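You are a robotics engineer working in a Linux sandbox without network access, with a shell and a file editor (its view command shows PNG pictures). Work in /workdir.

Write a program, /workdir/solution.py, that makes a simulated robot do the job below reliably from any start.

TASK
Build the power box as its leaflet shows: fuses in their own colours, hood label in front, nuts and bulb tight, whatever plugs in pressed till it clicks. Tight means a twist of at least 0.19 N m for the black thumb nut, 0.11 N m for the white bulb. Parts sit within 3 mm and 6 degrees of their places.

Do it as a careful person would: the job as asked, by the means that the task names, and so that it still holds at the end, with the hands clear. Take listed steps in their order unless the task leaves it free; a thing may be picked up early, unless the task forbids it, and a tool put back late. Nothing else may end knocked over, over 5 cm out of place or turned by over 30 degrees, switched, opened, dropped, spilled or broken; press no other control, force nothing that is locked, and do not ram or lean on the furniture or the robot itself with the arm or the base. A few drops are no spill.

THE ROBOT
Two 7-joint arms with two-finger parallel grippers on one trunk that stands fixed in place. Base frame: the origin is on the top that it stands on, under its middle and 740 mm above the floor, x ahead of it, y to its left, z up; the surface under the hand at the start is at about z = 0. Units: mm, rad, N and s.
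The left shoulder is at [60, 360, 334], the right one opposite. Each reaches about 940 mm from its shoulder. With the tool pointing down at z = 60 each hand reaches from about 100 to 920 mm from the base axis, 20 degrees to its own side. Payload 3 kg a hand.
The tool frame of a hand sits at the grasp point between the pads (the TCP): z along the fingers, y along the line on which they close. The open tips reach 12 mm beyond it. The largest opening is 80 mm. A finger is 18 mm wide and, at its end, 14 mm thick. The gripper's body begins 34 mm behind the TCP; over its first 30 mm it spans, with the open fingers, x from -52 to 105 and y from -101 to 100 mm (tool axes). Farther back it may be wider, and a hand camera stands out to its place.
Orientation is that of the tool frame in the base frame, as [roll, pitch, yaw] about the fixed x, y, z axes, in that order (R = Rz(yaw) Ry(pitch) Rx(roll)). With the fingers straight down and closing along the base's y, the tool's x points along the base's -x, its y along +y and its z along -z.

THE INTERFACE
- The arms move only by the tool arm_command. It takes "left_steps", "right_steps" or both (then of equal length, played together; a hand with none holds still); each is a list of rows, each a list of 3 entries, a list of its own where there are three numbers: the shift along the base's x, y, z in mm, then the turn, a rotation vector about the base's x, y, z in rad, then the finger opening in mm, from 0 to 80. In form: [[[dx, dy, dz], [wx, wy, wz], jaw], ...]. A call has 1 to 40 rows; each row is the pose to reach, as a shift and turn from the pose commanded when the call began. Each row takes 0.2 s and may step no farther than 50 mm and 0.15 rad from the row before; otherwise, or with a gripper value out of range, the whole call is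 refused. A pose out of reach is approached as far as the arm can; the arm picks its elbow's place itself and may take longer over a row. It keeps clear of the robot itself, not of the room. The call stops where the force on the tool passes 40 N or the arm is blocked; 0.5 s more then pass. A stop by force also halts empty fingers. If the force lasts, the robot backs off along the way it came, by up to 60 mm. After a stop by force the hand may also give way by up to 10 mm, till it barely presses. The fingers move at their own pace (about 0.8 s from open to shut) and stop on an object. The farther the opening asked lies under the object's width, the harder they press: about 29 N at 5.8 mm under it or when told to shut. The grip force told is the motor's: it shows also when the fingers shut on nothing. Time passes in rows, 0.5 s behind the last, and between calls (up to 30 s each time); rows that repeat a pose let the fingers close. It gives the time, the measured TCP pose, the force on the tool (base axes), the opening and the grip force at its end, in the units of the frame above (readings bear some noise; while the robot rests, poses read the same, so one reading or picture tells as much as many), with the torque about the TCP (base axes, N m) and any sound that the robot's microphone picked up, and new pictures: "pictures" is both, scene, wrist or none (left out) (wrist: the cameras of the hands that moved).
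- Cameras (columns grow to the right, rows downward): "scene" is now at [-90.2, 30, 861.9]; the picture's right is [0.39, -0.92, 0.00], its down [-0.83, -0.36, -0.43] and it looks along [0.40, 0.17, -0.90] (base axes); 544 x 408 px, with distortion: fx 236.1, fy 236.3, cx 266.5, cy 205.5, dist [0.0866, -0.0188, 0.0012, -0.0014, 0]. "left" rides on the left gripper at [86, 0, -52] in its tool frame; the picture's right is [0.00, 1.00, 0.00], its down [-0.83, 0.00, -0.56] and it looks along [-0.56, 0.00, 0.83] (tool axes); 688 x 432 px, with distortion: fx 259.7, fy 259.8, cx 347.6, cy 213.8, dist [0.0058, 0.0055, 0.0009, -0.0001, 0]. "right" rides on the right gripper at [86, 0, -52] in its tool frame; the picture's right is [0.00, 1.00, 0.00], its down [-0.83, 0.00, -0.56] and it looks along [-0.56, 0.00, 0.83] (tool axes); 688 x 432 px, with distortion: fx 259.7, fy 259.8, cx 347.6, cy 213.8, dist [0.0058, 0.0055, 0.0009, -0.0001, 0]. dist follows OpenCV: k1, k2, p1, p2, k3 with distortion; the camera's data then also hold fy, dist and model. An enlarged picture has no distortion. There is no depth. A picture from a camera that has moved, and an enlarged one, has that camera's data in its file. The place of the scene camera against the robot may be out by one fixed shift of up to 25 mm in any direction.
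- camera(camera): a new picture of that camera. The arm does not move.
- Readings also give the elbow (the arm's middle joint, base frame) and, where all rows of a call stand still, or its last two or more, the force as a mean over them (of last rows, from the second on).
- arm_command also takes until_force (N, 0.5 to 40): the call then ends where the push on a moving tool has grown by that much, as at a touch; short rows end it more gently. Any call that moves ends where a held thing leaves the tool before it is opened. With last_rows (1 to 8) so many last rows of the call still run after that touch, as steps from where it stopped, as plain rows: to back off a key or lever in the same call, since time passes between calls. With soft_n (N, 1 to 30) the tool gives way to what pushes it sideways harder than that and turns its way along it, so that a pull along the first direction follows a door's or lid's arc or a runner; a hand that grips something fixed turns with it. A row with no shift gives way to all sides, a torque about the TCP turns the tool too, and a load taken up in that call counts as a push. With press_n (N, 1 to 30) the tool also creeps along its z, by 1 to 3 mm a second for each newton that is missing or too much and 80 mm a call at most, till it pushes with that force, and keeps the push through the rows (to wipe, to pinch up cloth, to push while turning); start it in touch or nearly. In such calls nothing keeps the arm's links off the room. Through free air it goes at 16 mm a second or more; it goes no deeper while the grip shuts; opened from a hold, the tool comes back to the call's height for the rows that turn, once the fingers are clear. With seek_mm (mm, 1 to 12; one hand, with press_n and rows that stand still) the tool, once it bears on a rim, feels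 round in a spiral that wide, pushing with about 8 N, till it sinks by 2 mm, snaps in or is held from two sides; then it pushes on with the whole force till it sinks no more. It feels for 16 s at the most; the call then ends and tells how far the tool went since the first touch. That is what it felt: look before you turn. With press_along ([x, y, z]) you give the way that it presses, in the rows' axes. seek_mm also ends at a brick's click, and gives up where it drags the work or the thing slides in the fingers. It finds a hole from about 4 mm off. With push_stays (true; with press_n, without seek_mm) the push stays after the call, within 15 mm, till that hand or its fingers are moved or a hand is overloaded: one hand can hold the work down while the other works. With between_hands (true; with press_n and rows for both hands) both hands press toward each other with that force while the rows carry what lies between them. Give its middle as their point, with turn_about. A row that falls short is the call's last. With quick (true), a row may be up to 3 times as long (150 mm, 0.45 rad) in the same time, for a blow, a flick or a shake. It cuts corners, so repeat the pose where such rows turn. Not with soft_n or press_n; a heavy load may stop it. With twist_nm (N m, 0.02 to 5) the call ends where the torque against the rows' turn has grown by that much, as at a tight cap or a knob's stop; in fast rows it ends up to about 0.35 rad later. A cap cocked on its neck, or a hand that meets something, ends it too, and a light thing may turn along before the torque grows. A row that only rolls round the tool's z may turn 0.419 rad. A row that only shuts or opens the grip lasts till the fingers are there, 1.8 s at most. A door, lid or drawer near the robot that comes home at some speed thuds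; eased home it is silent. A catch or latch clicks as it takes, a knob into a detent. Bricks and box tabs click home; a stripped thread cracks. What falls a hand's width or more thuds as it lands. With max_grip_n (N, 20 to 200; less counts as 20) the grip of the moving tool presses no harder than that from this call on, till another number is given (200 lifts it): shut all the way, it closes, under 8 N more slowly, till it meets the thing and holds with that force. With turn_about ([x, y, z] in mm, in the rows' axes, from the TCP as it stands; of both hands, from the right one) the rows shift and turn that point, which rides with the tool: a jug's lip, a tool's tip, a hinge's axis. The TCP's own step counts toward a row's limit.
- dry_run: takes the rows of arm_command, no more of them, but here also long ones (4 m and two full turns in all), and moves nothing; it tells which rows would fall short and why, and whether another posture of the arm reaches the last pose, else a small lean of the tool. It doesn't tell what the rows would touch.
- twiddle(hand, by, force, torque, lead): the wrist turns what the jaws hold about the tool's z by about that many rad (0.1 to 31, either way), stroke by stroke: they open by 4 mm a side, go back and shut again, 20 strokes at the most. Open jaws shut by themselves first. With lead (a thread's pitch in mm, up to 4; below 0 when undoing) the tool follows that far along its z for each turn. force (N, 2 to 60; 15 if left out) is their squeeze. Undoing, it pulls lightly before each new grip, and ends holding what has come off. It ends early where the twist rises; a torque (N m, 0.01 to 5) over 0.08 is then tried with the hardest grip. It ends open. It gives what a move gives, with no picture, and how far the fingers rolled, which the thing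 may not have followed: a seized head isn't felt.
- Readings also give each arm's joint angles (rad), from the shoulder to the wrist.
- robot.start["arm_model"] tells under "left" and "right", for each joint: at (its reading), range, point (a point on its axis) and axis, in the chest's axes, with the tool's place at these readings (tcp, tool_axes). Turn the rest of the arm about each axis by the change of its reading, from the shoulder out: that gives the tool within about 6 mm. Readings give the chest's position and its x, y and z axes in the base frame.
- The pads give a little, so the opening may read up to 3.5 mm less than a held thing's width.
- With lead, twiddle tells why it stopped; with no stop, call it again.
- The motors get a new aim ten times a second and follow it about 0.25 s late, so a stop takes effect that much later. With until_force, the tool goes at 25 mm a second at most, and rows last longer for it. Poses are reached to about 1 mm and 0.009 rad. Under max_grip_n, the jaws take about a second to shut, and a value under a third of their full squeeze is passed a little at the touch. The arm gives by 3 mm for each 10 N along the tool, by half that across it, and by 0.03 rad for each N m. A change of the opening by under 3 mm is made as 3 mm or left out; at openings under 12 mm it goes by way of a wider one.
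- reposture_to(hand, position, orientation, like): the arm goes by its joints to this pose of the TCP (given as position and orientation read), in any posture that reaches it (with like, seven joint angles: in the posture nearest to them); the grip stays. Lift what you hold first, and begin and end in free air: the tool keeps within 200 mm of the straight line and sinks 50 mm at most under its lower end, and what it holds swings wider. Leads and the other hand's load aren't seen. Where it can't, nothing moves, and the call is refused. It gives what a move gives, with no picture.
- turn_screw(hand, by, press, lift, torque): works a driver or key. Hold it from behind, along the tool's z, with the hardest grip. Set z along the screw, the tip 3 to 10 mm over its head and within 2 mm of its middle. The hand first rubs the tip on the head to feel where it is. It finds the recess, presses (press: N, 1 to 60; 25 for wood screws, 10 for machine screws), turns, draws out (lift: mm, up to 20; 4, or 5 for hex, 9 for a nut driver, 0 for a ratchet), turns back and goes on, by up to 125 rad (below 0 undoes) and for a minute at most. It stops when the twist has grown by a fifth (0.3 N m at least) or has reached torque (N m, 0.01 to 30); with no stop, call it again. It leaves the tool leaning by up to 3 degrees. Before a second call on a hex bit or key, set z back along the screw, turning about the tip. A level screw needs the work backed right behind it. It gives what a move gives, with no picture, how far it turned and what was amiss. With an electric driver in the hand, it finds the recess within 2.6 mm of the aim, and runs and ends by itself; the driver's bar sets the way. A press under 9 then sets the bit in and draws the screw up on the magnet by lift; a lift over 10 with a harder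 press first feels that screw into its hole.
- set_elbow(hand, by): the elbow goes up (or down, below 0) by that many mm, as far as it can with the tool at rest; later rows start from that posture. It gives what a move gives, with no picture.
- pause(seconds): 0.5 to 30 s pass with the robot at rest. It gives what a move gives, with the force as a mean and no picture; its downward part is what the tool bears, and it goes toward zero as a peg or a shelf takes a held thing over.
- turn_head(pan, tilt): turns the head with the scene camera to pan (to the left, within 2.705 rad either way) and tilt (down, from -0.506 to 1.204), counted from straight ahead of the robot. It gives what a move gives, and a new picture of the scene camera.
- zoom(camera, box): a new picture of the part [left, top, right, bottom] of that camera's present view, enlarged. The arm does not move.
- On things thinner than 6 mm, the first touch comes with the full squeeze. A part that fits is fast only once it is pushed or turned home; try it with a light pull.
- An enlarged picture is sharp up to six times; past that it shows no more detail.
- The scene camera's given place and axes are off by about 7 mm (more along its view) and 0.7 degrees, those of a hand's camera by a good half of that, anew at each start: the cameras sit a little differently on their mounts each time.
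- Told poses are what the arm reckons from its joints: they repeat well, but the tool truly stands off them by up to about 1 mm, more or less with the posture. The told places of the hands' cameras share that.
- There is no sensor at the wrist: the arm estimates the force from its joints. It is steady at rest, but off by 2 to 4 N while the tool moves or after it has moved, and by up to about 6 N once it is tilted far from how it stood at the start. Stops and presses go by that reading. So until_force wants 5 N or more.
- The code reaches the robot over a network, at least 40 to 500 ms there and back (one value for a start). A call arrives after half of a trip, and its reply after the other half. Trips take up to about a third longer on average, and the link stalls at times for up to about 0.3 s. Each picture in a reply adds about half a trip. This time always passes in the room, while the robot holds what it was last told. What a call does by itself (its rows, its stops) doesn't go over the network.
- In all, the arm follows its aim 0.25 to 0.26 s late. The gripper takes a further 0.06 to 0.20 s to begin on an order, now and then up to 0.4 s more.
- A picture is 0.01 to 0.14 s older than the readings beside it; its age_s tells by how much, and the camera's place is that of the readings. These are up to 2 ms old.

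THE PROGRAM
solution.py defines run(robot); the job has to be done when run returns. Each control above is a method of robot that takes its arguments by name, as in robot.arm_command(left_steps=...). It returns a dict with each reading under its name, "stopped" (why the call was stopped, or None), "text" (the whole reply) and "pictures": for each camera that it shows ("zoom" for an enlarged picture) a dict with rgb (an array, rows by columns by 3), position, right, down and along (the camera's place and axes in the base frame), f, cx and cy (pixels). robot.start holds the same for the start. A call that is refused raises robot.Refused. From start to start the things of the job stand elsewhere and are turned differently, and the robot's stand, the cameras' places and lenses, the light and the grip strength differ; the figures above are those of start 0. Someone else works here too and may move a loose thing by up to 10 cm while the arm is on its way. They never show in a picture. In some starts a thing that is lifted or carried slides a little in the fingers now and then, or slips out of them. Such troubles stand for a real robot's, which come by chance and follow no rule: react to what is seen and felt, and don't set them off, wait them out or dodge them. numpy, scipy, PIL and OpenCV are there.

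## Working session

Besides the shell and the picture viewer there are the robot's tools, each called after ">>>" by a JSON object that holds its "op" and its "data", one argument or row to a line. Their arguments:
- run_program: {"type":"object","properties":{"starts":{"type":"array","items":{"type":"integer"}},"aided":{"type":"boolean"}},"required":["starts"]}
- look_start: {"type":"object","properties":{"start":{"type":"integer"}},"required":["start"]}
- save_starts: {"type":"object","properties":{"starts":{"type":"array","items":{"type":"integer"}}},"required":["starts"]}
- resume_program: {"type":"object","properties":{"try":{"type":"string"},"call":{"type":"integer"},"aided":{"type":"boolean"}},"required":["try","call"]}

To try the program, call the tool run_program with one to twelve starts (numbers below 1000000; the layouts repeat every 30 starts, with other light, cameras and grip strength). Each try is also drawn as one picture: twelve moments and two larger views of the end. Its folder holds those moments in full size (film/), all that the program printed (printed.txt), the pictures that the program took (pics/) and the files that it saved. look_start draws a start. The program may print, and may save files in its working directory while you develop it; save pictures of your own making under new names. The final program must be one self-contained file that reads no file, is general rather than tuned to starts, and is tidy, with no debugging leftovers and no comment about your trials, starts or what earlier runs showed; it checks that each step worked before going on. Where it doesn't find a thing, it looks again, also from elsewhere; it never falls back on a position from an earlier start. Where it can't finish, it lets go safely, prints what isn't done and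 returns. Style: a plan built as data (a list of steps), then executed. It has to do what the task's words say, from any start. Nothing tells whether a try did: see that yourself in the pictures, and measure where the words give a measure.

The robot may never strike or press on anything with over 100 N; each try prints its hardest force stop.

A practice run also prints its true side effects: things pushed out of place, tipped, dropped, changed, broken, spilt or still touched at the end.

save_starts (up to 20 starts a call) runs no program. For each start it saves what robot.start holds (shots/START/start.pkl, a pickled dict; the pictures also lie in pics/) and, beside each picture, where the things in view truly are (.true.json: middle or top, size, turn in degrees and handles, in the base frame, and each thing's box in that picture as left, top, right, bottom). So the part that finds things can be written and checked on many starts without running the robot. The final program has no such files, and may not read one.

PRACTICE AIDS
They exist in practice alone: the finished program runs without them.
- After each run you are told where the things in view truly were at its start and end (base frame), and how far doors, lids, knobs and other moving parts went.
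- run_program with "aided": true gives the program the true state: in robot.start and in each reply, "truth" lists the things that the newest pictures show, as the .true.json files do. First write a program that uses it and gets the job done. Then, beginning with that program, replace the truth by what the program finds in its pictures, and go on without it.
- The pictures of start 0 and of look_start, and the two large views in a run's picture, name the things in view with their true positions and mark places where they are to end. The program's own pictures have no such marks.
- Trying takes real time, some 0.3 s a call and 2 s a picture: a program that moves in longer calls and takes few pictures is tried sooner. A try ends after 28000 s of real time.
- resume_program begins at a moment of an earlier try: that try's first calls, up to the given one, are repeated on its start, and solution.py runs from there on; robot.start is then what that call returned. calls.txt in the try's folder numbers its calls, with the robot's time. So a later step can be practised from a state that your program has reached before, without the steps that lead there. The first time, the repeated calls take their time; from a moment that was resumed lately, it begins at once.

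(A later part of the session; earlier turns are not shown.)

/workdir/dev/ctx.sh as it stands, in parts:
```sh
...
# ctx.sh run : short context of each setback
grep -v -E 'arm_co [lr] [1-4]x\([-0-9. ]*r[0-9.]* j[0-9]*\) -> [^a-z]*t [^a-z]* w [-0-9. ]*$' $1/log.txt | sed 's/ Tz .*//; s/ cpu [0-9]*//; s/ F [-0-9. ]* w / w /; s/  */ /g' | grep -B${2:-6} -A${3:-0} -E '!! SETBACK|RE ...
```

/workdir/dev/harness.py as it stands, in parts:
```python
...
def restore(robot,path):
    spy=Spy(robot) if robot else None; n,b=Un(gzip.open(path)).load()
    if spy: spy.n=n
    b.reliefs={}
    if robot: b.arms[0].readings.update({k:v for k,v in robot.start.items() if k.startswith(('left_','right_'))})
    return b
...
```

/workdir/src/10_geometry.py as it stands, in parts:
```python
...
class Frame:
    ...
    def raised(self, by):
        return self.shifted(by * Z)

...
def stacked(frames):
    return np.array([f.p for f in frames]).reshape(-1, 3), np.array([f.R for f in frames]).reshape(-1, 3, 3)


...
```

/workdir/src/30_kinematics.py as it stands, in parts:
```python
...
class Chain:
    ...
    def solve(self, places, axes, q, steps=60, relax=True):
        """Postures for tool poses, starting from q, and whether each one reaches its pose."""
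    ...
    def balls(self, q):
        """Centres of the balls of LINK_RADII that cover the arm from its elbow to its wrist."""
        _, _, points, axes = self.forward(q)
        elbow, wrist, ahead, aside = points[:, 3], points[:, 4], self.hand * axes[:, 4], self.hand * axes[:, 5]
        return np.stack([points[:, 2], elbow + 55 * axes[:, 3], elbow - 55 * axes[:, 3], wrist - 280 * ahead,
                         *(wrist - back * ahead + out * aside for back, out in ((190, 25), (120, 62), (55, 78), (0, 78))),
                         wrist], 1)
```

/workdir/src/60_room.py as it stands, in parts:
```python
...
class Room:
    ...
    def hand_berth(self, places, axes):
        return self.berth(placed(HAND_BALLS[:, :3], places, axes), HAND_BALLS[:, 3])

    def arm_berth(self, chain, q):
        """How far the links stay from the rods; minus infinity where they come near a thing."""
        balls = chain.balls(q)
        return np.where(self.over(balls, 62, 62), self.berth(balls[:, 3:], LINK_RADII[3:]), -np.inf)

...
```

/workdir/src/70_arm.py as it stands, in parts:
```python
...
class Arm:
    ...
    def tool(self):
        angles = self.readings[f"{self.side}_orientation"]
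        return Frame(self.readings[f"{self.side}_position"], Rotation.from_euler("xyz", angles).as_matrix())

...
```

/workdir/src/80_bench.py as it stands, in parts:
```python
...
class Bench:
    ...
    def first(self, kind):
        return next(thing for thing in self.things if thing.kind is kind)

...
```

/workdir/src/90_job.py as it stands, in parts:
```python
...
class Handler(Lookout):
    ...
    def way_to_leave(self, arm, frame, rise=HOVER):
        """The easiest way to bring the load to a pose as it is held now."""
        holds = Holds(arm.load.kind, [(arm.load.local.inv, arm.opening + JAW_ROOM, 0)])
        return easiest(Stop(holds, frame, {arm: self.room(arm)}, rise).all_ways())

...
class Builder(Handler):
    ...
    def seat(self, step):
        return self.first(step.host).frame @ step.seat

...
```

```bash
cd /workdir; for s in 141 143; do echo == $s; grep -n -E '^(--|!!|====)' runs/040_start$s/log.txt | cut -c1-170 | awk '/red fuse/{p=1} p' | head -24; done
```

```text
== 141
284:-- take red fuse [ 337.1 -182.4    3.5] [-11.8  -0.1  90.6] left cost 1.0 jaw 35 [ 333.3 -200.5   14.2] [ 78.2  -8.1 179.9] cpu 45
312:-- set_down left cost 0.0 jaw 34 [ 313.9 -200.4   15. ] [  59.2   -6.1 -179.4] cpu 46
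322:-- take red fuse [ 323.4 -184.     4.5] [-30.8   0.2  91.1] left cost 0.1 jaw 35 [ 313.2 -201.3   14.8] [  59.2  -16.1 -179.8] cpu 53
339:-- set_down left cost 0.1 jaw 34 [ 314.3 -200.1   15. ] [ 60.2 -12.2 179.7] cpu 54
349:-- take red fuse [ 324.  -184.2    4.3] [-29.9   0.1  91.1] left cost 0.1 jaw 35 [ 314.  -201.6   14.6] [  60.   -16.1 -179.9] cpu 60
366:-- set_down left cost 0.1 jaw 34 [ 313.7 -201.3   14.6] [ 60.4 -12.9 179.5] cpu 61
376:-- take red fuse [ 324.7 -184.6    5. ] [-30.    0.1  91.3] left cost 0.1 jaw 35 [ 314.7 -202.    15.1] [  60.   -16.3 -179.9] cpu 68
393:-- set_down left cost 0.1 jaw 34 [ 313.7 -200.9   15.5] [ 60.6 -13.  179.6] cpu 69
403:-- take red fuse [ 324.1 -185.     4.7] [-30.5   0.2  91.3] left cost 0.1 jaw 35 [ 313.9 -202.3   14.9] [  59.4  -16.3 -179.8] cpu 75
418:-- set_down left cost 0.1 jaw 34 [ 313.8 -201.4   15.2] [ 60.5 -12.8 180. ] cpu 76
428:-- take red fuse [ 324.3 -184.3    4.8] [-30.    0.2  91.1] left cost 0.1 jaw 35 [ 314.4 -201.7   15.1] [  60.   -16.1 -179.8] cpu 83
444:-- set_down left cost 0.1 jaw 34 [ 314.3 -200.8   14.3] [ 60.4 -13.2 179.7] cpu 84
454:-- take red fuse [ 324.1 -184.6    4.7] [-29.8   0.2  91.3] left cost 0.1 jaw 35 [ 314.2 -202.1   14.9] [  60.1  -16.3 -179.8] cpu 90
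471:-- set_down left cost 0.1 jaw 34 [ 314.  -200.9   15.6] [  60.7  -13.  -180. ] cpu 91
481:-- take red fuse [ 324.5 -183.9    4.6] [-29.9   0.2  91.2] left cost 0.1 jaw 35 [ 314.5 -201.3   14.8] [  60.1  -16.2 -179.8] cpu 97
498:-- set_down left cost 0.1 jaw 34 [ 313.8 -200.7   15.9] [ 60.6 -12.8 179.9] cpu 98
508:-- take red fuse [ 323.4 -183.6    4.5] [-29.9   0.2  91.3] left cost 0.1 jaw 35 [ 313.4 -201.    14.7] [  60.   -16.3 -179.8] cpu 103
525:-- set_down left cost 0.1 jaw 34 [ 314.4 -200.1   14.6] [ 60.7 -13.3 179.5] cpu 104
535:-- take red fuse [ 324.  -183.7    4.5] [-29.4   0.1  91.1] left cost 0.1 jaw 35 [ 314.2 -201.2   14.8] [  60.6  -16.1 -179.9] cpu 110
550:-- set_down left cost 0.1 jaw 34 [ 314.3 -200.2   15.4] [ 61.2 -13.3 179.6] cpu 111
560:-- take red fuse [ 324.2 -184.8    4.8] [-29.7   0.1  91.3] left cost 0.1 jaw 35 [ 314.3 -202.3   15. ] [  60.3  -16.3 -179.9] cpu 118
576:-- set_down left cost 0.1 jaw 34 [ 313.4 -202.3   16.1] [  59.4  -16.2 -179.9] cpu 119
586:-- take red fuse [ 324.2 -184.1    4.7] [-30.    0.1  91.2] left cost 0.1 jaw 35 [ 314.2 -201.5   14.9] [  59.9  -16.2 -179.9] cpu 126
601:-- set_down left cost 0.1 jaw 34 [ 314.  -200.8   15.3] [  60.5  -13.2 -179.6] cpu 127
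== 143
277:-- free red fuse [435.4  41.3  14.4] [-158.4   89.9  160.7] cpu 44
278:-- touch red fuse [435.4  41.3  14.4] [-158.4   89.9  160.7] cpu 44
301:-- free red fuse [447.1  69.7  13.5] [ -98.4   89.1 -140.6] cpu 49
302:-- touch red fuse [447.1  69.7  13.5] [ -98.4   89.1 -140.6] cpu 49
324:-- free red fuse [447.8  98.6  13.2] [ -72.7   89.1 -115.7] cpu 54
325:-- touch red fuse [447.8  98.6  13.2] [ -72.7   89.1 -115.7] cpu 54
346:-- free red fuse [447.7 128.2  13.1] [ -76.7   89.2 -119.2] cpu 59
347:-- touch red fuse [447.7 128.2  13.1] [ -76.7   89.2 -119.2] cpu 59
368:-- free red fuse [433.  153.7  13. ] [ -87.3   89.1 -129.1] cpu 63
369:-- touch red fuse [433.  153.7  13. ] [ -87.3   89.1 -129.1] cpu 63
390:-- free red fuse [447.1 128.1  13.4] [ -75.7   89.  -117.5] cpu 68
391:-- touch red fuse [447.1 128.1  13.4] [ -75.7   89.  -117.5] cpu 68
412:-- free red fuse [432.7 153.   13.1] [ -80.    89.1 -121.4] cpu 73
413:-- touch red fuse [432.7 153.   13.1] [ -80.    89.1 -121.4] cpu 73
434:-- free red fuse [447.9 127.3  13.2] [ -75.9   89.2 -117.3] cpu 77
435:-- touch red fuse [447.9 127.3  13.2] [ -75.9   89.2 -117.3] cpu 77
457:-- free red fuse [433.9 153.3  13.1] [ -81.1   89.1 -123. ] cpu 82
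458:-- touch red fuse [433.9 153.3  13.1] [ -81.1   89.1 -123. ] cpu 82
478:!! SETBACK the red fuse lies otherwise than was thought
480:-- free red fuse [441.  141.   14.2] [-135.    89.5 -176.5] cpu 87
481:-- touch red fuse [441.  141.   14.2] [-135.    89.5 -176.5] cpu 87
502:-- free red fuse [440.6  86.5  13.3] [ -86.1   89.1 -127.6] cpu 91
503:-- touch red fuse [440.6  86.5  13.3] [ -86.1   89.1 -127.6] cpu 91
524:-- free red fuse [439.9 139.8  13.2] [ -87.6   89.2 -128.9] cpu 96
```

```bash
cd /workdir; sed -n '478,552p' runs/040_start121/log.txt | sed 's/ Tz .*//; s/  */ /g' | cut -c1-200; cat src/50_search.py
```

```text
-- take charger board [ 432.3 -478.4 5.1] [89.2 2.4 0. ] right cost 0.6 jaw 16 [ 439.7 -476.4 55.1] [ 173.5 -67.4 -173.9] cpu 77
387 arm_co l 5x(0.0 0.0 170.0 r0.0 j34) -> t 518.5 177.2 -177.2 259.9 F 0.6 -0.4 -1.6 w 33.6 0.1
388 repost l -> t 520.9 560.5 107.8 291.0 F -0.9 -0.2 0.0 w 33.6 0.2
389 repost l -> t 523.2 577.9 593.2 324.2 F -0.2 0.4 0.8 w 33.6 0.0
390 repost l -> t 526.1 208.3 913.2 357.8 F -0.5 -0.3 0.3 w 33.6 0.2
391 repost l -> t 528.2 -278.3 823.2 391.7 F -0.3 -0.2 -0.5 w 33.6 0.0
392 arm_co l 1x(0.4 1.3 -0.0 r0.1 j34) -> t 529.8 -277.4 825.6 391.4 F -0.4 -0.1 0.9 w 33.6 0.1
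393 repost r -> t 532.1 222.3 -823.8 265.3 F 2.0 -0.6 -1.1 w 33.6 0.0
394 repost r -> t 534.3 440.0 -476.2 205.1 F 5.3 3.1 -1.1 w 33.6 0.0
395 arm_co r 1x(0.0 0.0 0.0 r0.0 j16) -> t 535.3 439.7 -476.4 205.1 F 5.3 2.8 -1.5 w 15.4 0.1
396 arm_co r 3x(0.0 -0.0 -100.0 r0.4 j16) -> t 536.5 440.1 -476.3 104.8 F 6.3 3.7 -1.8 w 15.4 0.0
 examine right 14
 fit examine rack 0.59 n227 [-2. -0.4 1.6 0.2 0. 0. ] 
 search charger board 0.75 s0.70 bonus 0.08 [ 433. -477.9 5. ] [-90.9 -0.5 -0.2] [ 0.7 0.5 -0. 1.9 0.1 -0. ]
398 arm_co r 1x(0.4 -1.3 0.0 r1.8 j16) -> t 538.1 440.0 -478.0 105.0 F 4.2 2.7 -0.9 w 15.4 0.1
399 arm_co r 1x(0.5 0.4 -28.0 r0.2 j16) -> t 538.9 441.1 -477.5 77.1 F 5.8 3.1 -3.6 w 15.4 0.2
 fit reach_for charger board 0.78 n711 [-2.1 0.1 -0.3 0.1 -0. 0. ] 
401 arm_co r 1x(-2.6 -0.1 -0.4 r0.1 j16) -> t 539.9 438.0 -477.1 77.0 F 5.9 2.4 -2.3 w 15.4 0.0
402 arm_co r 1x(0.5 -0.5 -0.3 r0.1 j16) -> t 540.7 439.0 -478.4 76.1 F 5.3 2.8 -0.4 w 15.4 0.1
403 arm_co r 3x(-0.5 0.8 -21.4 r0.1 j16) until_force=8 -> t 542.1 438.2 -477.3 54.9 F 4.7 0.7 -2.4 w 15.4 0.1
404 arm_co r 1x(0.0 0.0 0.0 r0.0 j0) -> t 543.1 438.2 -477.3 55.1 F 6.3 1.7 -1.5 w 9.5 37.3
405 arm_co r 2x(0.0 0.0 50.0 r0.0 j0) -> t 544.1 438.1 -477.2 104.8 F 7.0 2.2 -1.8 w 9.5 37.3
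 fit check_hold charger board 0.76 0.76 0.76 n357 [ 0.9 0. -0.5 0.9 -0.7 -0.6] 
== state 0406 call 406
-- deliver charger board [ 432.2 -477. 53.9] [88.7 -0.5 -0.7] cpu 78
407 repost r -> t 547.1 163.4 -215.5 167.2 F 6.6 2.1 -0.7 w 9.5 37.1
408 arm_co r 1x(-0.3 0.1 -0.2 r0.2 j0) -> t 547.9 163.2 -215.3 167.0 F 6.1 3.3 -1.6 w 9.5 36.8
 fit check_hold charger board 0.81 0.83 0.63 n396 [ 0.4 -0.1 -0. -0.6 0.1 -0.1] 
 fit check_host chassis 0.65 0.65 n792 [ 1. 0.6 0.5 0.3 -0.1 0.2] 
411 arm_co r 1x(0.9 0.1 -0.1 r1.1 j0) -> t 549.3 163.2 -215.3 166.8 F 7.1 1.6 -1.5 w 9.5 37.0
412 arm_co r 9x(0.9 0.1 -82.4 r0.2 j0) until_force=8 -> t 550.5 163.9 -215.5 152.1 F 6.0 1.3 -1.0 w 9.5 37.2 right hand out of reach, approached as far as the arm can: row 2 (row 2: the arm would meet
 fit enter chassis 0.74 n128 [ 0. 0. -0.1 0. -0. 0.1] 
414 arm_co r 2x(0.3 0.3 -68.4 r0.2 j0) -> t 551.5 163.8 -215.6 151.9 F 6.0 1.3 -1.1 w 9.5 36.9 right hand out of reach, approached as far as the arm can: row 1 (row 1: the arm would meet the robot's b
415 arm_co r 2x(0.4 0.4 -68.2 r0.1 j0) -> t 552.4 163.8 -215.6 151.9 F 6.0 1.3 -1.1 w 9.5 37.0 right hand out of reach, approached as far as the arm can: row 1 (row 1: the arm would meet the robot's b
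416 arm_co r 18x(0.4 0.4 -88.7 r0.1 j0) until_force=6 -> t 553.1 164.1 -215.4 151.0 F 5.2 2.9 -1.3 w 9.5 36.6 right hand out of reach, approached as far as the arm can: row 1 (row 1: the arm would mee
417 arm_co r 1x(0.0 0.0 5.0 r0.0 j0) -> t 554.0 163.8 -215.3 156.1 F 5.1 3.8 -3.4 w 9.5 36.4
 fit check_hold charger board 0.79 0.83 0.59 n396 [ 0.3 -0.1 -0. -0.1 0. 0.1] 
419 arm_co r 8x(0.2 0.2 -71.8 r0.3 j0) until_force=8 -> t 555.0 164.2 -215.4 151.3 F 5.8 3.7 -1.9 w 9.5 37.2 right hand out of reach, approached as far as the arm can: row 1 (row 1: the arm would meet
 fit enter chassis 0.74 n126 [-0.1 0.1 0. 0. -0. -0. ] 
421 arm_co r 2x(-0.3 0.3 -67.6 r0.3 j0) -> t 556.0 164.2 -215.4 151.4 F 5.8 3.7 -1.9 w 9.5 37.1 right hand out of reach, approached as far as the arm can: row 1 (row 1: the arm would meet the robot's 
422 arm_co r 2x(-0.3 0.3 -67.7 r0.2 j0) -> t 556.8 164.2 -215.4 151.4 F 5.7 3.7 -1.9 w 9.5 36.8 right hand out of reach, approached as far as the arm can: row 1 (row 1: the arm would meet the robot's 
423 arm_co r 18x(-0.3 0.3 -88.2 r0.2 j0) until_force=6 -> t 557.6 164.2 -215.4 151.4 F 5.9 3.7 -1.9 w 9.5 36.9 right hand out of reach, approached as far as the arm can: row 1 (row 1: the arm would me
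424 arm_co r 5x(0.0 0.0 0.0 r0.0 j0) press_n=10 seek_mm=3 -> t 572.5 163.3 -215.2 148.6 F 5.2 3.7 -1.1 w 9.5 37.3 right hand out of reach, approached as far as the arm can: row 1, 2, 3, 4, 5 (row 1: t
425 arm_co r 1x(0.0 0.0 5.0 r0.0 j0) -> t 573.3 163.5 -215.4 153.5 F 6.2 2.4 -1.6 w 9.5 37.1
 fit check_hold charger board 0.80 0.80 0.62 n396 [-0.3 -0.1 0. 0. 0.3 0. ] 
427 arm_co r 7x(0.5 0.4 -69.3 r0.4 j0) until_force=8 -> t 574.4 163.6 -215.5 151.2 F 8.0 0.7 -1.6 w 9.5 37.1 right hand out of reach, approached as far as the arm can: row 1 (row 1: the arm would meet
 fit enter chassis 0.75 n126 [-0.1 0. 0. 0. -0. -0. ] 
429 arm_co r 2x(0.3 0.6 -67.5 r0.4 j0) -> t 575.4 163.5 -215.5 151.2 F 7.9 0.8 -1.5 w 9.5 37.5 right hand out of reach, approached as far as the arm can: row 1 (row 1: the arm would meet the robot's b
430 arm_co r 2x(0.4 0.6 -67.5 r0.4 j0) -> t 576.2 163.5 -215.5 151.2 F 8.0 0.8 -1.6 w 9.5 36.8 right hand out of reach, approached as far as the arm can: row 1 (row 1: the arm would meet the robot's b
431 arm_co r 18x(0.4 0.6 -88.0 r0.4 j0) until_force=6 -> t 577.0 163.5 -215.5 151.2 F 8.0 0.8 -1.6 w 9.5 36.5 right hand out of reach, approached as far as the arm can: row 1 (row 1: the arm would mee
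432 arm_co r 5x(0.0 0.0 0.0 r0.0 j0) press_n=10 seek_mm=5 -> t 589.9 163.3 -215.4 148.2 F 6.7 1.7 -0.2 w 9.5 36.6 right hand out of reach, approached as far as the arm can: row 1, 2, 3, 4, 5 (row 1: t
433 arm_co r 1x(0.0 0.0 5.0 r0.0 j0) -> t 590.7 163.4 -215.6 153.5 F 6.1 3.7 -3.5 w 9.5 37.2
 fit check_hold charger board 0.80 0.81 0.80 n396 [ 0.1 0.3 0. 0.1 0. -0.1] 
-- put_aside cpu 79
-- set_down right cost 1.9 jaw 16 [439.8 168.9 53.8] [ 89.8 -68.4 -179.3] cpu 81
435 arm_co r 2x(0.0 0.0 50.1 r0.0 j0) -> t 593.4 163.7 -215.6 203.6 F 4.5 2.6 -4.9 w 9.5 36.5
436 repost r -> t 595.9 314.1 -83.3 132.7 F 4.3 -1.2 -0.9 w 9.5 36.5
437 repost r -> t 598.8 439.8 168.6 203.3 F 1.5 0.6 -0.7 w 9.5 37.1
438 arm_co r 3x(0.0 0.3 -99.5 r0.3 j0) -> t 600.0 439.2 168.7 104.4 F 2.7 1.3 -0.7 w 9.5 36.7
 fit check_hold charger board 0.75 0.78 0.87 n383 [ 1.6 1.6 -1.1 3.1 -1.6 0.2] 
440 arm_co r 19x(-0.4 -0.1 -55.1 r3.1 j0) until_force=6 -> t 605.0 439.6 169.4 52.0 F 3.2 1.8 -0.3 w 9.5 37.2 touch
441 arm_co r 1x(-0.8 -0.8 -2.7 r0.7 j0) until_force=6 -> t 606.2 439.2 168.6 51.9 F 1.9 0.3 -0.8 w 9.5 36.9 touch
442 arm_co r 1x(0.0 0.0 0.0 r0.0 j16) -> t 607.7 439.3 168.7 52.0 F 1.4 1.4 -0.2 w 16.5 0.0
443 arm_co r 1x(0.0 0.0 40.0 r0.0 j16) -> t 608.5 439.0 168.4 91.8 F 3.2 0.5 -1.2 w 16.5 0.1
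 fit set_down charger board 0.05 n328 [0. 0. 0. 0. 0. 0.] FAILED
!! SETBACK the charger board didn't go in
== state 0444 call 444
-- find_again charger board [440.5 175.3 0. ] [0. 0. 0.] cpu 81
-- relocate charger board [440.5 175.3 0. ] [0. 0. 0.] cpu 81
445 arm_co r 5x(0.0 0.0 170.0 r0.0 j16) -> t 610.8 438.7 169.1 262.0 F 1.5 1.4 -1.1 w 16.5 0.0
446 repost r -> t 612.6 438.6 144.0 101.6 F 2.1 -0.5 -1.5 w 16.5 0.1
447 repost r -> t 614.4 472.1 145.8 262.2 F 2.5 0.6 0.0 w 16.5 0.0
448 arm_co r 2x(0.1 0.3 -63.1 r0.4 j16) -> t 615.5 472.6 146.2 198.8 F 0.9 0.6 0.5 w 16.5 0.0
 search charger board 0.44 s0.56 bonus 0.0 [344.8 158.1 0.8] [-4.3 83.1 -3.5] 
-- take charger board [344.8 158.1 0.8] [-4.3 83.1 -3.5] right cost 1.2 jaw 54 [395.1 157.5 15.6] [ 178.9 -30.7 -179.5] cpu 89


# ---------------------------------------------------------------------------
# Finding things
# ---------------------------------------------------------------------------

RESTING = 0.35


def table_colour(view):
    """The colour of the table in a view of most of it."""
    pixels = view.project(np.mgrid[0:550:10, -400:400:10, 0:1].reshape(3, -1).T)
    columns, rows = pixels[view.inside(pixels)].astype(int).T
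    return np.median(view.rgb[rows, columns], 0)


def suitabilities(rgb, table):
    """How well pixels suit each of COLOURS, judged against the table's colour."""
    def suitability(bounds):
        inside = [np.minimum(f - low, high - f) / soft for f, (low, high), soft in zip(features, bounds, (0.04, 0.04, 0.12))]
        return np.clip(np.minimum.reduce(inside), -1, 1)

    logs = np.log((rgb + np.float32(8)) / np.float32(table + 8))
    features = logs[..., 0] - logs[..., 1], logs[..., 2] - logs[..., 1], logs.max(-1)
    maps, black = {colour: suitability(bounds) for colour, bounds in COLOURS.items()}, suitability(BLACK)
    for colour, also in (("dark", black), ("green", np.minimum(black, 0.4)), ("print", np.minimum(-maps["table"], 0.15))):
        maps[colour] = np.maximum(maps[colour], also)
    return list(maps.values())


class Tints:
    """How well each pixel of a view suits each of COLOURS, from -1 to 1; 0 where the fingers are in the way."""

    TAKEN = -0.3

    def __init__(self, view, table):
        self.view, self.reserved = view, np.zeros(view.rgb.shape[:2], bool)
        self.maps, smooth = np.zeros((len(COLOURS), *view.rgb.shape[:2]), np.float16), cv2.GaussianBlur(view.rgb, (3, 3), 0)
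        for top in range(0, len(smooth), 64):
            self.maps[:, top:top + 64] = suitabilities(smooth[top:top + 64], table)
        self.maps[:, view.rgb.max(-1) == 0] = 0
        for shape, frame in view.screens:
            for solid in shape.solids:
                self.maps[(slice(None), *self.cover(frame(solid.rings), 1.5))] = 0

    def of(self, colour):
        return self.maps[list(COLOURS).index(colour)]

    def cover(self, corners, margin):
        """Rows and columns of the pixels on a convex body, or up to `margin` mm beside it."""
        points = self.view.before(corners.reshape(-1, 3))
        if len(points) == 0:
            return np.zeros((2, 0), int)
        hull = cv2.convexHull(np.round(self.view.project(points)).astype(np.int32))
        mask = np.zeros(self.maps.shape[1:], np.uint8)
        cv2.fillConvexPoly(mask, hull, 1)
        cv2.polylines(mask, [hull], True, 1, 1 + int(2 * margin * self.view.focal[0] / max(self.view.depth(points).mean(), 50)))
        x, y, wide, high = cv2.boundingRect(mask)
        rows, columns = np.nonzero(mask[y:y + high, x:x + wide])
        return rows + y, columns + x

    def reserve(self, corners):
        """Keeps the pixels on a body in the search, whatever lies around it."""
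        self.reserved[tuple(self.cover(corners, 3))] = True

    def explain(self, solids, frame):
        """Takes the pixels that these solids account for out of the search for other things."""
        for solid in (s for s in solids if s.colour):
            rows, columns = self.cover(frame(solid.rings), 8 if solid.colour == "card" else 3)
            own = ~self.reserved[rows, columns]
            if solid.colour in COLOURS:
                own &= self.of(solid.colour)[rows, columns] > -0.9
            rows, columns = rows[own], columns[own]
            self.maps[:, rows, columns] = np.where(self.maps[:, rows, columns] == 0, 0, self.TAKEN)

    def confine(self, outline):
        """Takes all that lies beyond the table out of the search."""
        inside = np.zeros(self.maps.shape[1:], bool)
        inside[tuple(self.cover(np.c_[outline, np.zeros(4)], 0))] = True
        self.maps[:, ~inside] = np.minimum(self.maps[:, ~inside], 0)

    def at(self, colours, points):
        pixels = self.view.project(points) + 0.5
        inside = self.view.inside(pixels)
        pixels = np.where(inside[..., None], pixels, 0).astype(int)
        return self.maps[colours, pixels[..., 1], pixels[..., 0]] * inside

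    def around(self, colour, points, radius):
        """The mean suitability for a colour within about `radius` mm of each point."""
        shrink = max(1, round(radius * self.view.focal[0] / self.view.depth(points).mean() / 2))
        small = cv2.resize(np.maximum(np.float32(self.of(colour)), 0), None, fx=1 / shrink, fy=1 / shrink,
                           interpolation=cv2.INTER_AREA)
        pixels = self.view.project(points)
        columns, rows = np.clip(pixels / shrink, 0, np.array(small.shape[::-1]) - 1).astype(int).T
        return cv2.GaussianBlur(small, (0, 0), 1.2)[rows, columns] * self.view.inside(pixels)

    def agreement(self, kind, places, axes):
        """For many poses of a kind: the area that shows in its colours less that which doesn't, and all that shows."""
        points, normals, colours = kind.paint
        points = placed(points, places, axes)
        rays = self.view.frame.p - points
        facing = np.maximum(0, np.einsum("npi,npi->np", rays, normals @ axes.transpose(0, 2, 1)))
        facing *= self.view.frame.p[2] ** 2 * np.einsum("npi,npi->np", rays, rays) ** -1.5
        values = self.at(colours, points)
        return (facing * values).sum(1), (facing * (values != 0)).sum(1)


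def table_outline(tints):
    """The table's corners, from where its colour shows."""
    grid = np.mgrid[-150:900:10, -1100:1100:10, 0:1][..., 0].transpose(1, 2, 0)
    shows = np.any([t.at(0, grid) > 0 for t in tints], 0)
    labels, count = ndimage.label(ndimage.binary_dilation(ndimage.binary_opening(shows, iterations=2)))
    sizes = np.bincount(labels[labels > 0])
    return cv2.boxPoints(cv2.minAreaRect(grid[sizes[labels] > 0.08 * sizes.max()][:, :2].astype(np.float32)))


def within(outline, points, margin=0):
    """Which points lie inside a rectangle by at least the margin."""
    sides = outline[[1, 3]] - outline[0]
    along = (points[..., :2] - outline[0]) @ unit(sides).T
    return ((along > margin) & (along < np.linalg.norm(sides, axis=1) - margin)).all(-1)


def peaks(kind, tints, spots, heights, count):
    """The points over the spots, at these heights, around which a kind's main colour shows most."""
    grid = np.vstack([np.c_[spots, np.full(len(spots), z)] for z in heights])
    heat = sum(t.around(kind.colour, grid, kind.radius / 3) for t in tints)
    for _ in range(count):
        best = grid[heat.argmax()]
        heat[np.linalg.norm((grid - best) * (1, 1, 0.5), axis=1) < 0.7 * kind.radius] = -np.inf
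        yield best


def colour_pose(kind, tints, hearts, turns, levels):
    """The pose that covers a kind's colours best, sought from each of the places with each of the turns.

    With `levels` it only turns about the vertical, and its lowest point stays between those two heights."""
    def best_of(hearts, axes):
        places = hearts - axes @ kind.heart
        low = (axes[..., 2, :] @ kind.skin.T).min(-1) + places[..., 2]
        lift = (np.clip(low, *(levels or (0, np.inf))) - low)[..., None] * Z
        scores = sum(t.agreement(kind, (places + lift).reshape(-1, 3), axes.reshape(-1, 3, 3))[0] for t in tints)
        best = np.arange(len(low)), scores.reshape(low.shape).argmax(1)
        return (hearts + lift)[best], axes[best], scores.reshape(low.shape)[best]

    hearts, axes = np.broadcast_arrays(np.array(hearts)[:, None, :, None], np.array(turns))
    hearts, axes, scores = best_of(hearts[..., 0], axes)
    rng, free = np.random.default_rng(0), (0, 0, 1) if levels else (1, 1, 1)
    for size, keep in zip(np.geomspace(2, 0.06, 14), (12, 8, 6, 4, 3, 3, 2, 2, 2, 2, 2, 2, 2, 2)):
        top = np.argsort(-scores)[:keep]
        steps = rng.normal(size=(len(top), 50, 6)) * np.linspace(0, size, 50)[:, None]
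        spins = Rotation.from_rotvec(steps[..., 3:].reshape(-1, 3) * free * 0.3).as_matrix().reshape(len(top), 50, 3, 3)
        hearts, axes, scores = best_of(hearts[top, None] + steps[..., :3] * kind.radius / 4, spins @ axes[top, None])
    best = scores.argmax()
    return Frame(hearts[best] - axes[best] @ kind.heart, axes[best])


def quarter_turns(kind, tints, pose):
    """The pose, and those of its quarter turns about the vertical that the colours can't tell from it."""
    heart, kept = pose(kind.heart), []
    poses = [Frame(heart, about(Z, yaw)) @ pose.shifted(-heart) for yaw in (0, 180, 90, 270)]
    areas = sum(t.agreement(kind, *stacked(poses))[0] for t in tints)
    for turned, area in zip(poses, areas):
        if not kept or (area > 0.7 * areas[0] and not any(kind.alike(turned, other, 7) for other in kept)):
            kept.append(kind.plain(turned))
    return kept


def settled(kind, pose, tints, others):
    """An upright pose, slid along the line of sight until it stands on the table or in a holder that is near."""
    held = any(shape.gaps(frame.inv([(*pose.p[:2], 5)]))[0] < 0 for shape, frame in others)
    sight, drop = pose(kind.middle) - np.mean([t.view.frame.p for t in tints], 0), pose.p[2] - kind.perch * held
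    return pose.shifted(-sight * drop / sight[2]) if pose.R[2, 2] > 0.99 and abs(drop) < kind.perch + 2 else pose


def guesses(kind, tints, spots, others):
    """Poses worth a closer look, each with its doubt."""
    shift, everywhere = 2 + kind.radius / 60, []
    for R in (np.eye(3), *kind.lying):
        height, perch = (R @ kind.heart)[2] - kind.lowest(Frame(R=R)), kind.perch * (R[2, 2] == 1)
        turns = [about(Z, yaw) @ R for yaw in np.arange(0, 360, 12)]
        everywhere += turns
        cov = doubt((shift, shift, RESTING), (0.5 + perch / 6, 0.5 + perch / 6, 1 + 60 * shift / kind.radius))
        pose = colour_pose(kind, tints, list(peaks(kind, tints, spots, [height + perch / 2], 5)), turns, (0, perch))
        for turned in quarter_turns(kind, tints, pose):
            yield settled(kind, turned, tints, others), cov
    if kind.lying:
        hearts = list(peaks(kind, tints, spots, np.arange(10, 125, 14), 4))
        yield kind.plain(colour_pose(kind, tints, hearts, everywhere, None)), doubt(shift, 5)


def usualness(kind, frame):
    """A bonus for standing upright, none for lying in a known way, and a penalty for any other pose."""
    if np.abs(kind.lowest(frame) - (0, kind.perch)).min() > 2:
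        return -0.08
    slopes = np.abs(np.arccos(np.clip([R[2, 2] for R in (frame.R, np.eye(3), *kind.lying)], -1, 1)))
    like = np.abs(slopes[1:] - slopes[0]) < 0.09
    return 0.08 if like[0] else 0.0 if like.any() else -0.08


@dataclass
class Find:
    """A pose, how much its edges and all of it look like the thing (1 at best), and the edges and area that it explains."""
    frame: Frame
    support: float
    likeness: float
    evidence: np.ndarray
    bonus: float


def appraise(kind, tints, others, pose, cov, bonus=0.0):
    """Fits a pose to each view by itself, as the cameras don't quite agree."""
    fits = [fit_edges([(kind.shape, t.view)], pose, cov, others) for t in tints]
    area, shown = sum(np.ravel(t.agreement(kind, *stacked([fit.frame]))) for t, fit in zip(tints, fits))
    found, length = np.array([fit.support * fit.shown for fit in fits]) + 1e-6, sum(fit.shown for fit in fits)
    frame = pose.nudged(np.average([pose.step_to(fit.frame) for fit in fits], 0, found))
    support = found.sum() / max(length, 25)
    likeness = 0.5 * support + 0.5 * area / max(shown, 0.12 * len(kind.paint[0]))
    return Find(frame, support, likeness, np.array([found.sum() - 0.3 * length, area]), bonus + usualness(kind, frame))


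def likeliest(finds):
    most = 1 + np.abs([find.evidence for find in finds]).max(0)
    return max(finds, key=lambda find: 0.5 * find.likeness + 0.35 * (find.evidence / most).sum() + find.bonus)


def search(kind, tints, spots, others, expected=(), rounds=3):
    """The likeliest find of a kind near the spots; `expected` may hold more guesses."""
    finds = [appraise(kind, tints, others, *guess) for guess in (*expected, *guesses(kind, tints, spots, others))]
    best = likeliest(finds)
    if kind.twin is not None:
        best = likeliest([*finds, appraise(kind, tints, others, kind.twin_of(best.frame), doubt(1 + kind.radius / 60, 1))])
    spots = spots[np.linalg.norm(spots - best.frame(kind.heart)[:2], axis=1) > 40]
    if best.likeness > 0.55 or rounds == 1 or len(spots) == 0:
        return best
    return max(best, search(kind, tints, spots, others, (), rounds - 1), key=lambda find: find.likeness + find.bonus)
```

```bash
cd /workdir; grep -h -o -E '\((row [0-9]+: [^)]*)\)' runs/0[34]*/log.txt | sed 's/row [0-9]*: //g' | cut -c1-150 | sort | uniq -c | sort -rn | head; grep -h REFUSED runs/040*/log.txt | sed 's/.*REFUSED//' | sort | uniq -c; grep -n -E '^(--|!!|====)' runs/040_start123/log.txt | cut -c1-150 | tail -62 | head -12; grep -n -m1 'screw' runs/040_start123/log.txt
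```

```text
     17 (the arm would meet the robot's body; short by 21.0 mm and 0.017 rad)
     11 (the arm would meet the other arm; short by 15.0 mm and 0.105 rad)
      9 (the arm would meet the other arm; short by 7.0 mm and 0.087 rad)
      6 (the arm would meet the robot's body; short by 34.0 mm and 0.0 rad)
      5 (the arm would meet the robot's body; short by 7.0 mm and 0.0 rad)
      5 (the arm would meet the robot's body; short by 32.0 mm and 0.0 rad)
      4 (the arm would meet the robot's body; short by 4.0 mm and 0.0 rad)
      4 (the arm would meet the robot's body; short by 31.0 mm and 0.0 rad)
      4 (the arm would meet the robot's body; short by 21.0 mm and 0.0 rad)
      4 (the arm would meet the robot's body; short by 0.0 mm and 0.0 rad)
    151  it found no way there; nothing moved
442:==== done charger board into its slot
444:-- take contact plate [409.1 333.4  -0.8] [-87.1  -0.    0.4] right cost 0.1 jaw 65 [408.9 333.4  20.2] [  2.9 -22.9 180. ] cpu 70
464:-- deliver  contact plate [409.9 334.9  48.9] [-87.3   0.3  -0.1] cpu 71
485:==== done contact plate over the studs
487:-- take thumb nut [300.2  52.2  -0.7] [73.5 -0.  -0.2] right cost 0.0 jaw 31 [300.2  52.3  14.3] [ -16.5   -0.2 -180. ] cpu 75
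506:-- deliver  thumb nut [300.5  53.3  50.4] [73.5 -0.8 -1.6] cpu 76
516:!! SETBACK the arm didn't get where it was sent
518:-- deliver  thumb nut [267.6 390.6 152.9] [-155.2    1.8    0.4] cpu 77
534:!! SETBACK the robot finds no way there
536:-- deliver  thumb nut [329.3 337.8 136.3] [132.6   5.    3.3] cpu 77
545:!! SETBACK the robot finds no way there
547:-- deliver  thumb nut [315.1 345.5 134. ] [88.2  3.2 -0.3] cpu 77
724:-- screw  thumb nut [257.2 396.   95.7] [74.2 -0.1 -0.8] cpu 89
```

```bash
cd /workdir; ls dev; cat dev/selfc3.py | head -70
```

```text
__pycache__
ba.py
build.sh
ch.json
colstat.py
core.py
ctx.sh
dbg.py
ed.py
exp_parts.py
fingerC.npy
go.sh
harness.py
he.json
lab.py
lay
log.txt
m_ch.py
m_f.py
m_f2.py
m_he.py
m_parts.py
mont.py
o1.txt
o2.txt
ortho.py
pano.py
pfit.py
pic.py
selfc.pkl
selfc.py
selfc2.py
selfc3.pkl
selfc3.py
stat.py
t.py
t2.py
tags.py
tplan.py
tr.py
tri.py
tsearch.py
v
xl.py
from harness import *
import re, collections
from scipy.optimize import least_squares
class R: Refused=Exception; start=None
b=restore(R,'/workdir/runs/015_start6/state_survey.pkl'); A={a.side:a for a in b.arms}
if not os.path.exists('selfc3.pkl'):
  S=pickle.load(open('selfc.pkl','rb'))
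  for d in pickle.load(open('/workdir/runs/018_start6/dry.pkl','rb')):
    m=re.search(r'\(row (\d+): (.*?); short by ([\d.]+) mm',d['text']); a=A[d['side']]; t=Frame(*d['tool']); rows=[np.zeros(6)]+d['rows']
    if m: k=int(m[1]); dd=rows[k]-rows[k-1]; rows=rows[:k]+[rows[k]-dd*min(1,float(m[3])/np.linalg.norm(dd[:3]))]
    q=d['q'][None]
    for w in rows[1:]: q,ok=a.chain.solve(*stacked([t.nudged(w)]),q,6,relax=False)
    S.append(dict(side=d['side'],why=m[2] if m else 'free',q=q[0],oq=d['oq'],tool=fr(t.nudged(rows[-1])),ok=ok[0]))
  pickle.dump(S,open('selfc3.pkl','wb'))
S=[s for s in pickle.load(open('selfc3.pkl','rb')) if s['ok'] and ('meet' in s['why'] or s['why']=='free')]
print(collections.Counter(s['why'] for s in S))
N=len(S); FK=lambda side,q:[v[0] for v in A[side].chain.forward(q[None])]
me=[np.array(v) for v in zip(*[FK(s['side'],s['q']) for s in S])]; ot=[np.array(v) for v in zip(*[FK('left' if s['side']=='right' else 'right',s['oq']) for s in S])]
sg=np.array([A[s['side']].sign for s in S])[:,None]; free=np.array([s['why']=='free' for s in S])
P0=dict(py=75,pz=-62,pr=30,cx=92,cz=-67,cr=25,br=22,l7=45,w5=50,fb=42,fr=13,col=74,sh=75,shl=72,b0=90,b0z=100,b0x=55,b1=105,b1x=-20,m0=-5,m1=-180,mr=32,bar=50,barx=25,cyl=68)
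def model(p):
    T=lambda pts:placed(np.array(pts,float),me[0],me[1]); W=me[2][:,4]; fa=-me[3][:,4]*sg; side=-me[3][:,5]*sg; st=lambda *v:np.stack(v,1)
    balls={'palm':(T([(0,y*p['py'],z) for y in(-1,-.5,0,.5,1) for z in(p['pz'],p['pz']-22)]),p['pr']),'cam':(T([(p['cx'],0,p['cz']),(60,0,-85)]),p['cr']),'box':(T([(-40,0,-65)]),p['br']),
      'l7':(T([(0,0,z) for z in(-140,-175,-210,-250)]),p['l7']),'fin':(T([(0,28,0),(0,-28,0),(0,39,-28),(0,-39,-28)]),p['fr']),'l6':(st(W),48),'w5':(st(W+78*side,W+78*side-55*fa),p['w5']),'fb':(st(W-120*fa+62*side,W-190*fa+25*side),p['fb'])}
    c=lambda x,z,y=360:np.c_[np.full(N,x),-y*sg[:,0],np.full(N,z)]; O=ot[2][:,0]
    rods={'col':(c(60,140),O,p['col']),'sh':(O-p['shl']*ot[3][:,1],O+p['shl']*ot[3][:,1],p['sh']),'b0':(c(p['b0x'],0),c(p['b0x'],p['b0z']),p['b0']),'b1':(c(p['b1x'],20),c(p['b1x']+40,20),p['b1']),
      'mast':(c(p['m0'],100,0),c(p['m1'],860,0),p['mr']),'bar':(c(-60,75,0),c(p['barx'],75,0),p['bar']),'cyl':(c(0,0,0),c(0,20,0),p['cyl'])}
    out={}
    for m,(B,r) in balls.items():
        for o,(a,e,rr) in rods.items():
            d=B-a[:,None]; s=(e-a)[:,None]; d=d-np.clip((d*s).sum(-1)/(s*s).sum(-1),0,1)[...,None]*s; out[m,o]=np.linalg.norm(d,axis=2).min(1)-r-rr
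    return out
x0=np.array(list(P0.values()),float)
def f(x):
    d=np.min(list(model(dict(zip(P0,x))).values()),0); return np.r_[np.where(free,np.minimum(d,0),np.where(d>0,1.5*d,d)),(x-x0)*.4]
r=least_squares(f,x0,loss='soft_l1',f_scale=4,diff_step=1e-3); p=dict(zip(P0,r.x)); print({k:round(v) for k,v in p.items()})
out=model(p); K=list(out); V=np.array(list(out.values())); res=collections.defaultdict(list)
for i in range(N): res['free' if free[i] else K[V[:,i].argmin()]].append(V[:,i].min())
for k in res: print(k,len(res[k]),np.round(np.percentile(res[k],[0,10,50,90,100])))
```

```bash
cd /workdir; grep -m2 "would meet" runs/040_start121/log.txt | cut -c1-420; cat > dev/t.py <<'E'
from harness import *
b=restore(None,'/workdir/runs/040_start121/state_0406.pkl'); arm=b.arms[1]; step=PLAN[9]
print(b.first(CHASSIS).frame)
way=b.way_to_leave(arm,b.seat(step),step.rise); print(way.cost,way.tool,way.q)
room=b.room(arm)
q=way.q[None]
for z in (0,30,60,88,100):
    t=way.tool.raised(z); qq,ok=arm.chain.solve(*stacked([t]),q,15,relax=False)
    B=arm.chain.balls(qq)
    print(z,ok,qq[0],room.hand_berth(*stacked([t])),room.arm_berth(arm.chain,qq)); 
print(np.round(B[0]))
E
cd dev; python t.py; sed -n '506,560p' ../runs/040_start123/log.txt | sed 's/ Tz [-0-9.]*//; s/  */ /g; s/ F [-0-9. ]* w / w /' | cut -c1-250
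```

```text
412 arm_co r 9x(0.9 0.1 -82.4 r0.2 j0) until_force=8 -> t 550.5 163.9 -215.5 152.1 F 6.0 1.3 -1.0 w 9.5 37.2 right hand out of reach, approached as far as the arm can: row 2 (row 2: the arm would meet the robot's body; short by 3.0 mm and 0.0 rad) Tz 0.45
414 arm_co r 2x(0.3 0.3 -68.4 r0.2 j0) -> t 551.5 163.8 -215.6 151.9 F 6.0 1.3 -1.1 w 9.5 36.9 right hand out of reach, approached as far as the arm can: row 1 (row 1: the arm would meet the robot's body; short by 34.0 mm and 0.0 rad) Tz 0.47
[ 215.4 -108.6    0.6] [-119.3   -0.1   -0.1]
12.915195145067424 [ 163.1 -215.4   65.5] [ 148.5  -68.5 -177.3] [ 0.49  0.33 -0.19  2.83  0.83  1.23 -0.03]
0 [ True] [ 0.49  0.33 -0.19  2.83  0.83  1.23 -0.03] [-10.59] [124.57]
30 [ True] [ 0.49  0.19 -0.22  2.88  0.77  1.28  0.05] [-9.8] [130.64]
60 [ True] [ 0.49  0.05 -0.25  2.92  0.71  1.34  0.13] [-3.06] [125.53]
88 [ True] [ 0.48 -0.08 -0.27  2.94  0.66  1.4   0.22] [8.66] [120.85]
100 [ True] [ 0.48 -0.14 -0.28  2.95  0.63  1.43  0.26] [15.] [118.96]
[[  21. -380.  647.]
 [  90. -310.  660.]
 [ 112. -418.  656.]
 [ 209. -339.  586.]
 [ 246. -308.  506.]
 [ 282. -267.  448.]
 [ 308. -247.  390.]
 [ 325. -241.  338.]
 [ 295. -311.  321.]]
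-- deliver thumb nut [300.5 53.3 50.4] [73.5 -0.8 -1.6] cpu 76
396 arm_co r 3x(0.0 0.0 100.0 r0.0 j0) -> t 502.3 300.1 53.6 166.5 w 25.3 29.4
397 repost r -> t 504.7 467.5 229.2 181.1 w 25.3 28.7 q 0.599 0.731 0.552 1.518 -0.785 1.051 -2.595
397 repost right [258. 397. 165.] REFUSED it found no way there; nothing moved
398 repost r -> t 506.4 335.4 347.3 175.7 w 25.3 29.2 q 0.712 1.012 0.853 1.22 -0.941 1.239 -3.086
398 repost right [258. 397. 165.] REFUSED it found no way there; nothing moved
399 repost r -> t 507.8 287.1 380.0 174.8 w 25.3 28.7 q 0.775 1.138 0.979 1.075 -0.998 1.325 -3.334
399 repost right [258. 397. 165.] REFUSED it found no way there; nothing moved
400 arm_co r 3x(-28.7 16.7 -9.6 r14.6 j0) -> t 509.9 267.7 391.3 168.3 w 25.3 28.8 right hand out of reach, approached as far as the arm can: row 3 (row 3: the arm would meet the other arm; short by 12.0 mm and 0.087 rad)
401 arm_co r 1x(-9.3 5.4 -3.1 r4.8 j0) -> t 510.8 267.8 391.2 168.3 w 25.3 28.5 right hand out of reach, approached as far as the arm can: row 1 (row 1: the arm would meet the other arm; short by 11.0 mm and 0.087 rad)
!! SETBACK the arm didn't get where it was sent
== state 0401 call 401
-- deliver thumb nut [267.6 390.6 152.9] [-155.2 1.8 0.4] cpu 77
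402 repost r -> t 512.9 352.5 334.7 161.7 w 25.3 28.8 q 0.789 1.131 0.827 0.953 -0.815 1.466 -2.716
402 repost right [258. 395. 154.] REFUSED it found no way there; nothing moved
402 repost right [299. 366. 150.] REFUSED it found no way there; nothing moved
403 repost r -> t 514.4 319.2 353.4 152.6 w 25.3 29.0 q 0.888 1.091 0.677 0.967 -0.66 1.375 -2.489
403 repost right [258. 395. 154.] REFUSED it found no way there; nothing moved
403 repost right [286. 375. 150.] REFUSED it found no way there; nothing moved
403 repost right [299. 366. 150.] REFUSED it found no way there; nothing moved
403 repost right [275. 383. 151.] REFUSED it found no way there; nothing moved
404 repost r -> t 516.1 309.7 360.1 151.6 w 25.3 29.2 q 0.927 1.075 0.616 0.97 -0.599 1.342 -2.416
404 repost right [258. 395. 154.] REFUSED it found no way there; nothing moved
404 repost right [283. 378. 151.] REFUSED it found no way there; nothing moved
404 repost right [293. 371. 151.] REFUSED it found no way there; nothing moved
404 repost right [273. 385. 151.] REFUSED it found no way there; nothing moved
404 repost right [302. 366. 151.] REFUSED it found no way there; nothing moved
405 arm_co r 1x(21.2 -21.2 0.0 r0.0 j0) -> t 518.0 329.9 339.0 151.7 w 25.3 29.3
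!! SETBACK the robot finds no way there
== state 0405 call 405
-- deliver thumb nut [329.3 337.8 136.3] [132.6 5. 3.3] cpu 77
405 repost right [257. 395. 154.] REFUSED it found no way there; nothing moved
406 repost r -> t 520.2 295.1 366.8 149.6 w 25.3 29.2 q 0.963 1.023 0.527 1.044 -0.49 1.246 -1.658
406 repost right [257. 395. 154.] REFUSED it found no way there; nothing moved
406 repost right [277. 381. 150.] REFUSED it found no way there; nothing moved
406 repost right [284. 375. 150.] REFUSED it found no way there; nothing moved
406 repost right [269. 386. 152.] REFUSED it found no way there; nothing moved
406 repost right [290. 371. 149.] REFUSED it found no way there; nothing moved
407 arm_co r 1x(21.2 -21.2 0.0 r0.0 j0) -> t 521.9 315.4 345.5 149.5 w 25.3 29.1
!! SETBACK the robot finds no way there
== state 0407 call 407
-- deliver thumb nut [315.1 345.5 134. ] [88.2 3.2 -0.3] cpu 77
407 repost right [259. 396. 154.] REFUSED it found no way there; nothing moved
407 repost right [290. 371. 150.] REFUSED it found no way there; nothing moved
408 repost r -> t 523.7 300.8 360.4 149.0 w 25.3 28.7 q 0.951 0.983 0.499 1.112 -0.459 1.192 -1.977
408 repost right [259. 396. 154.] REFUSED it found no way there; nothing moved
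408 repost right [281. 378. 151.] REFUSED it found no way there; nothing moved
408 repost right [289. 371. 150.] REFUSED it found no way there; nothing moved
408 repost right [272. 385. 152.] REFUSED it found no way there; nothing moved
409 repost r -> t 525.4 294.7 365.9 148.8 w 25.3 28.8 q 0.956 0.998 0.515 1.093 -0.476 1.196 -2.075
409 repost right [259. 396. 154.] REFUSED it found no way there; nothing moved
409 repost right [278. 381. 150.] REFUSED it found no way there; nothing moved
409 repost right [285. 375. 149.] REFUSED it found no way there; nothing moved
409 repost right [270. 387. 151.] REFUSED it found no way there; nothing moved
409 repost right [290. 371. 149.] REFUSED it found no way there; nothing moved
```

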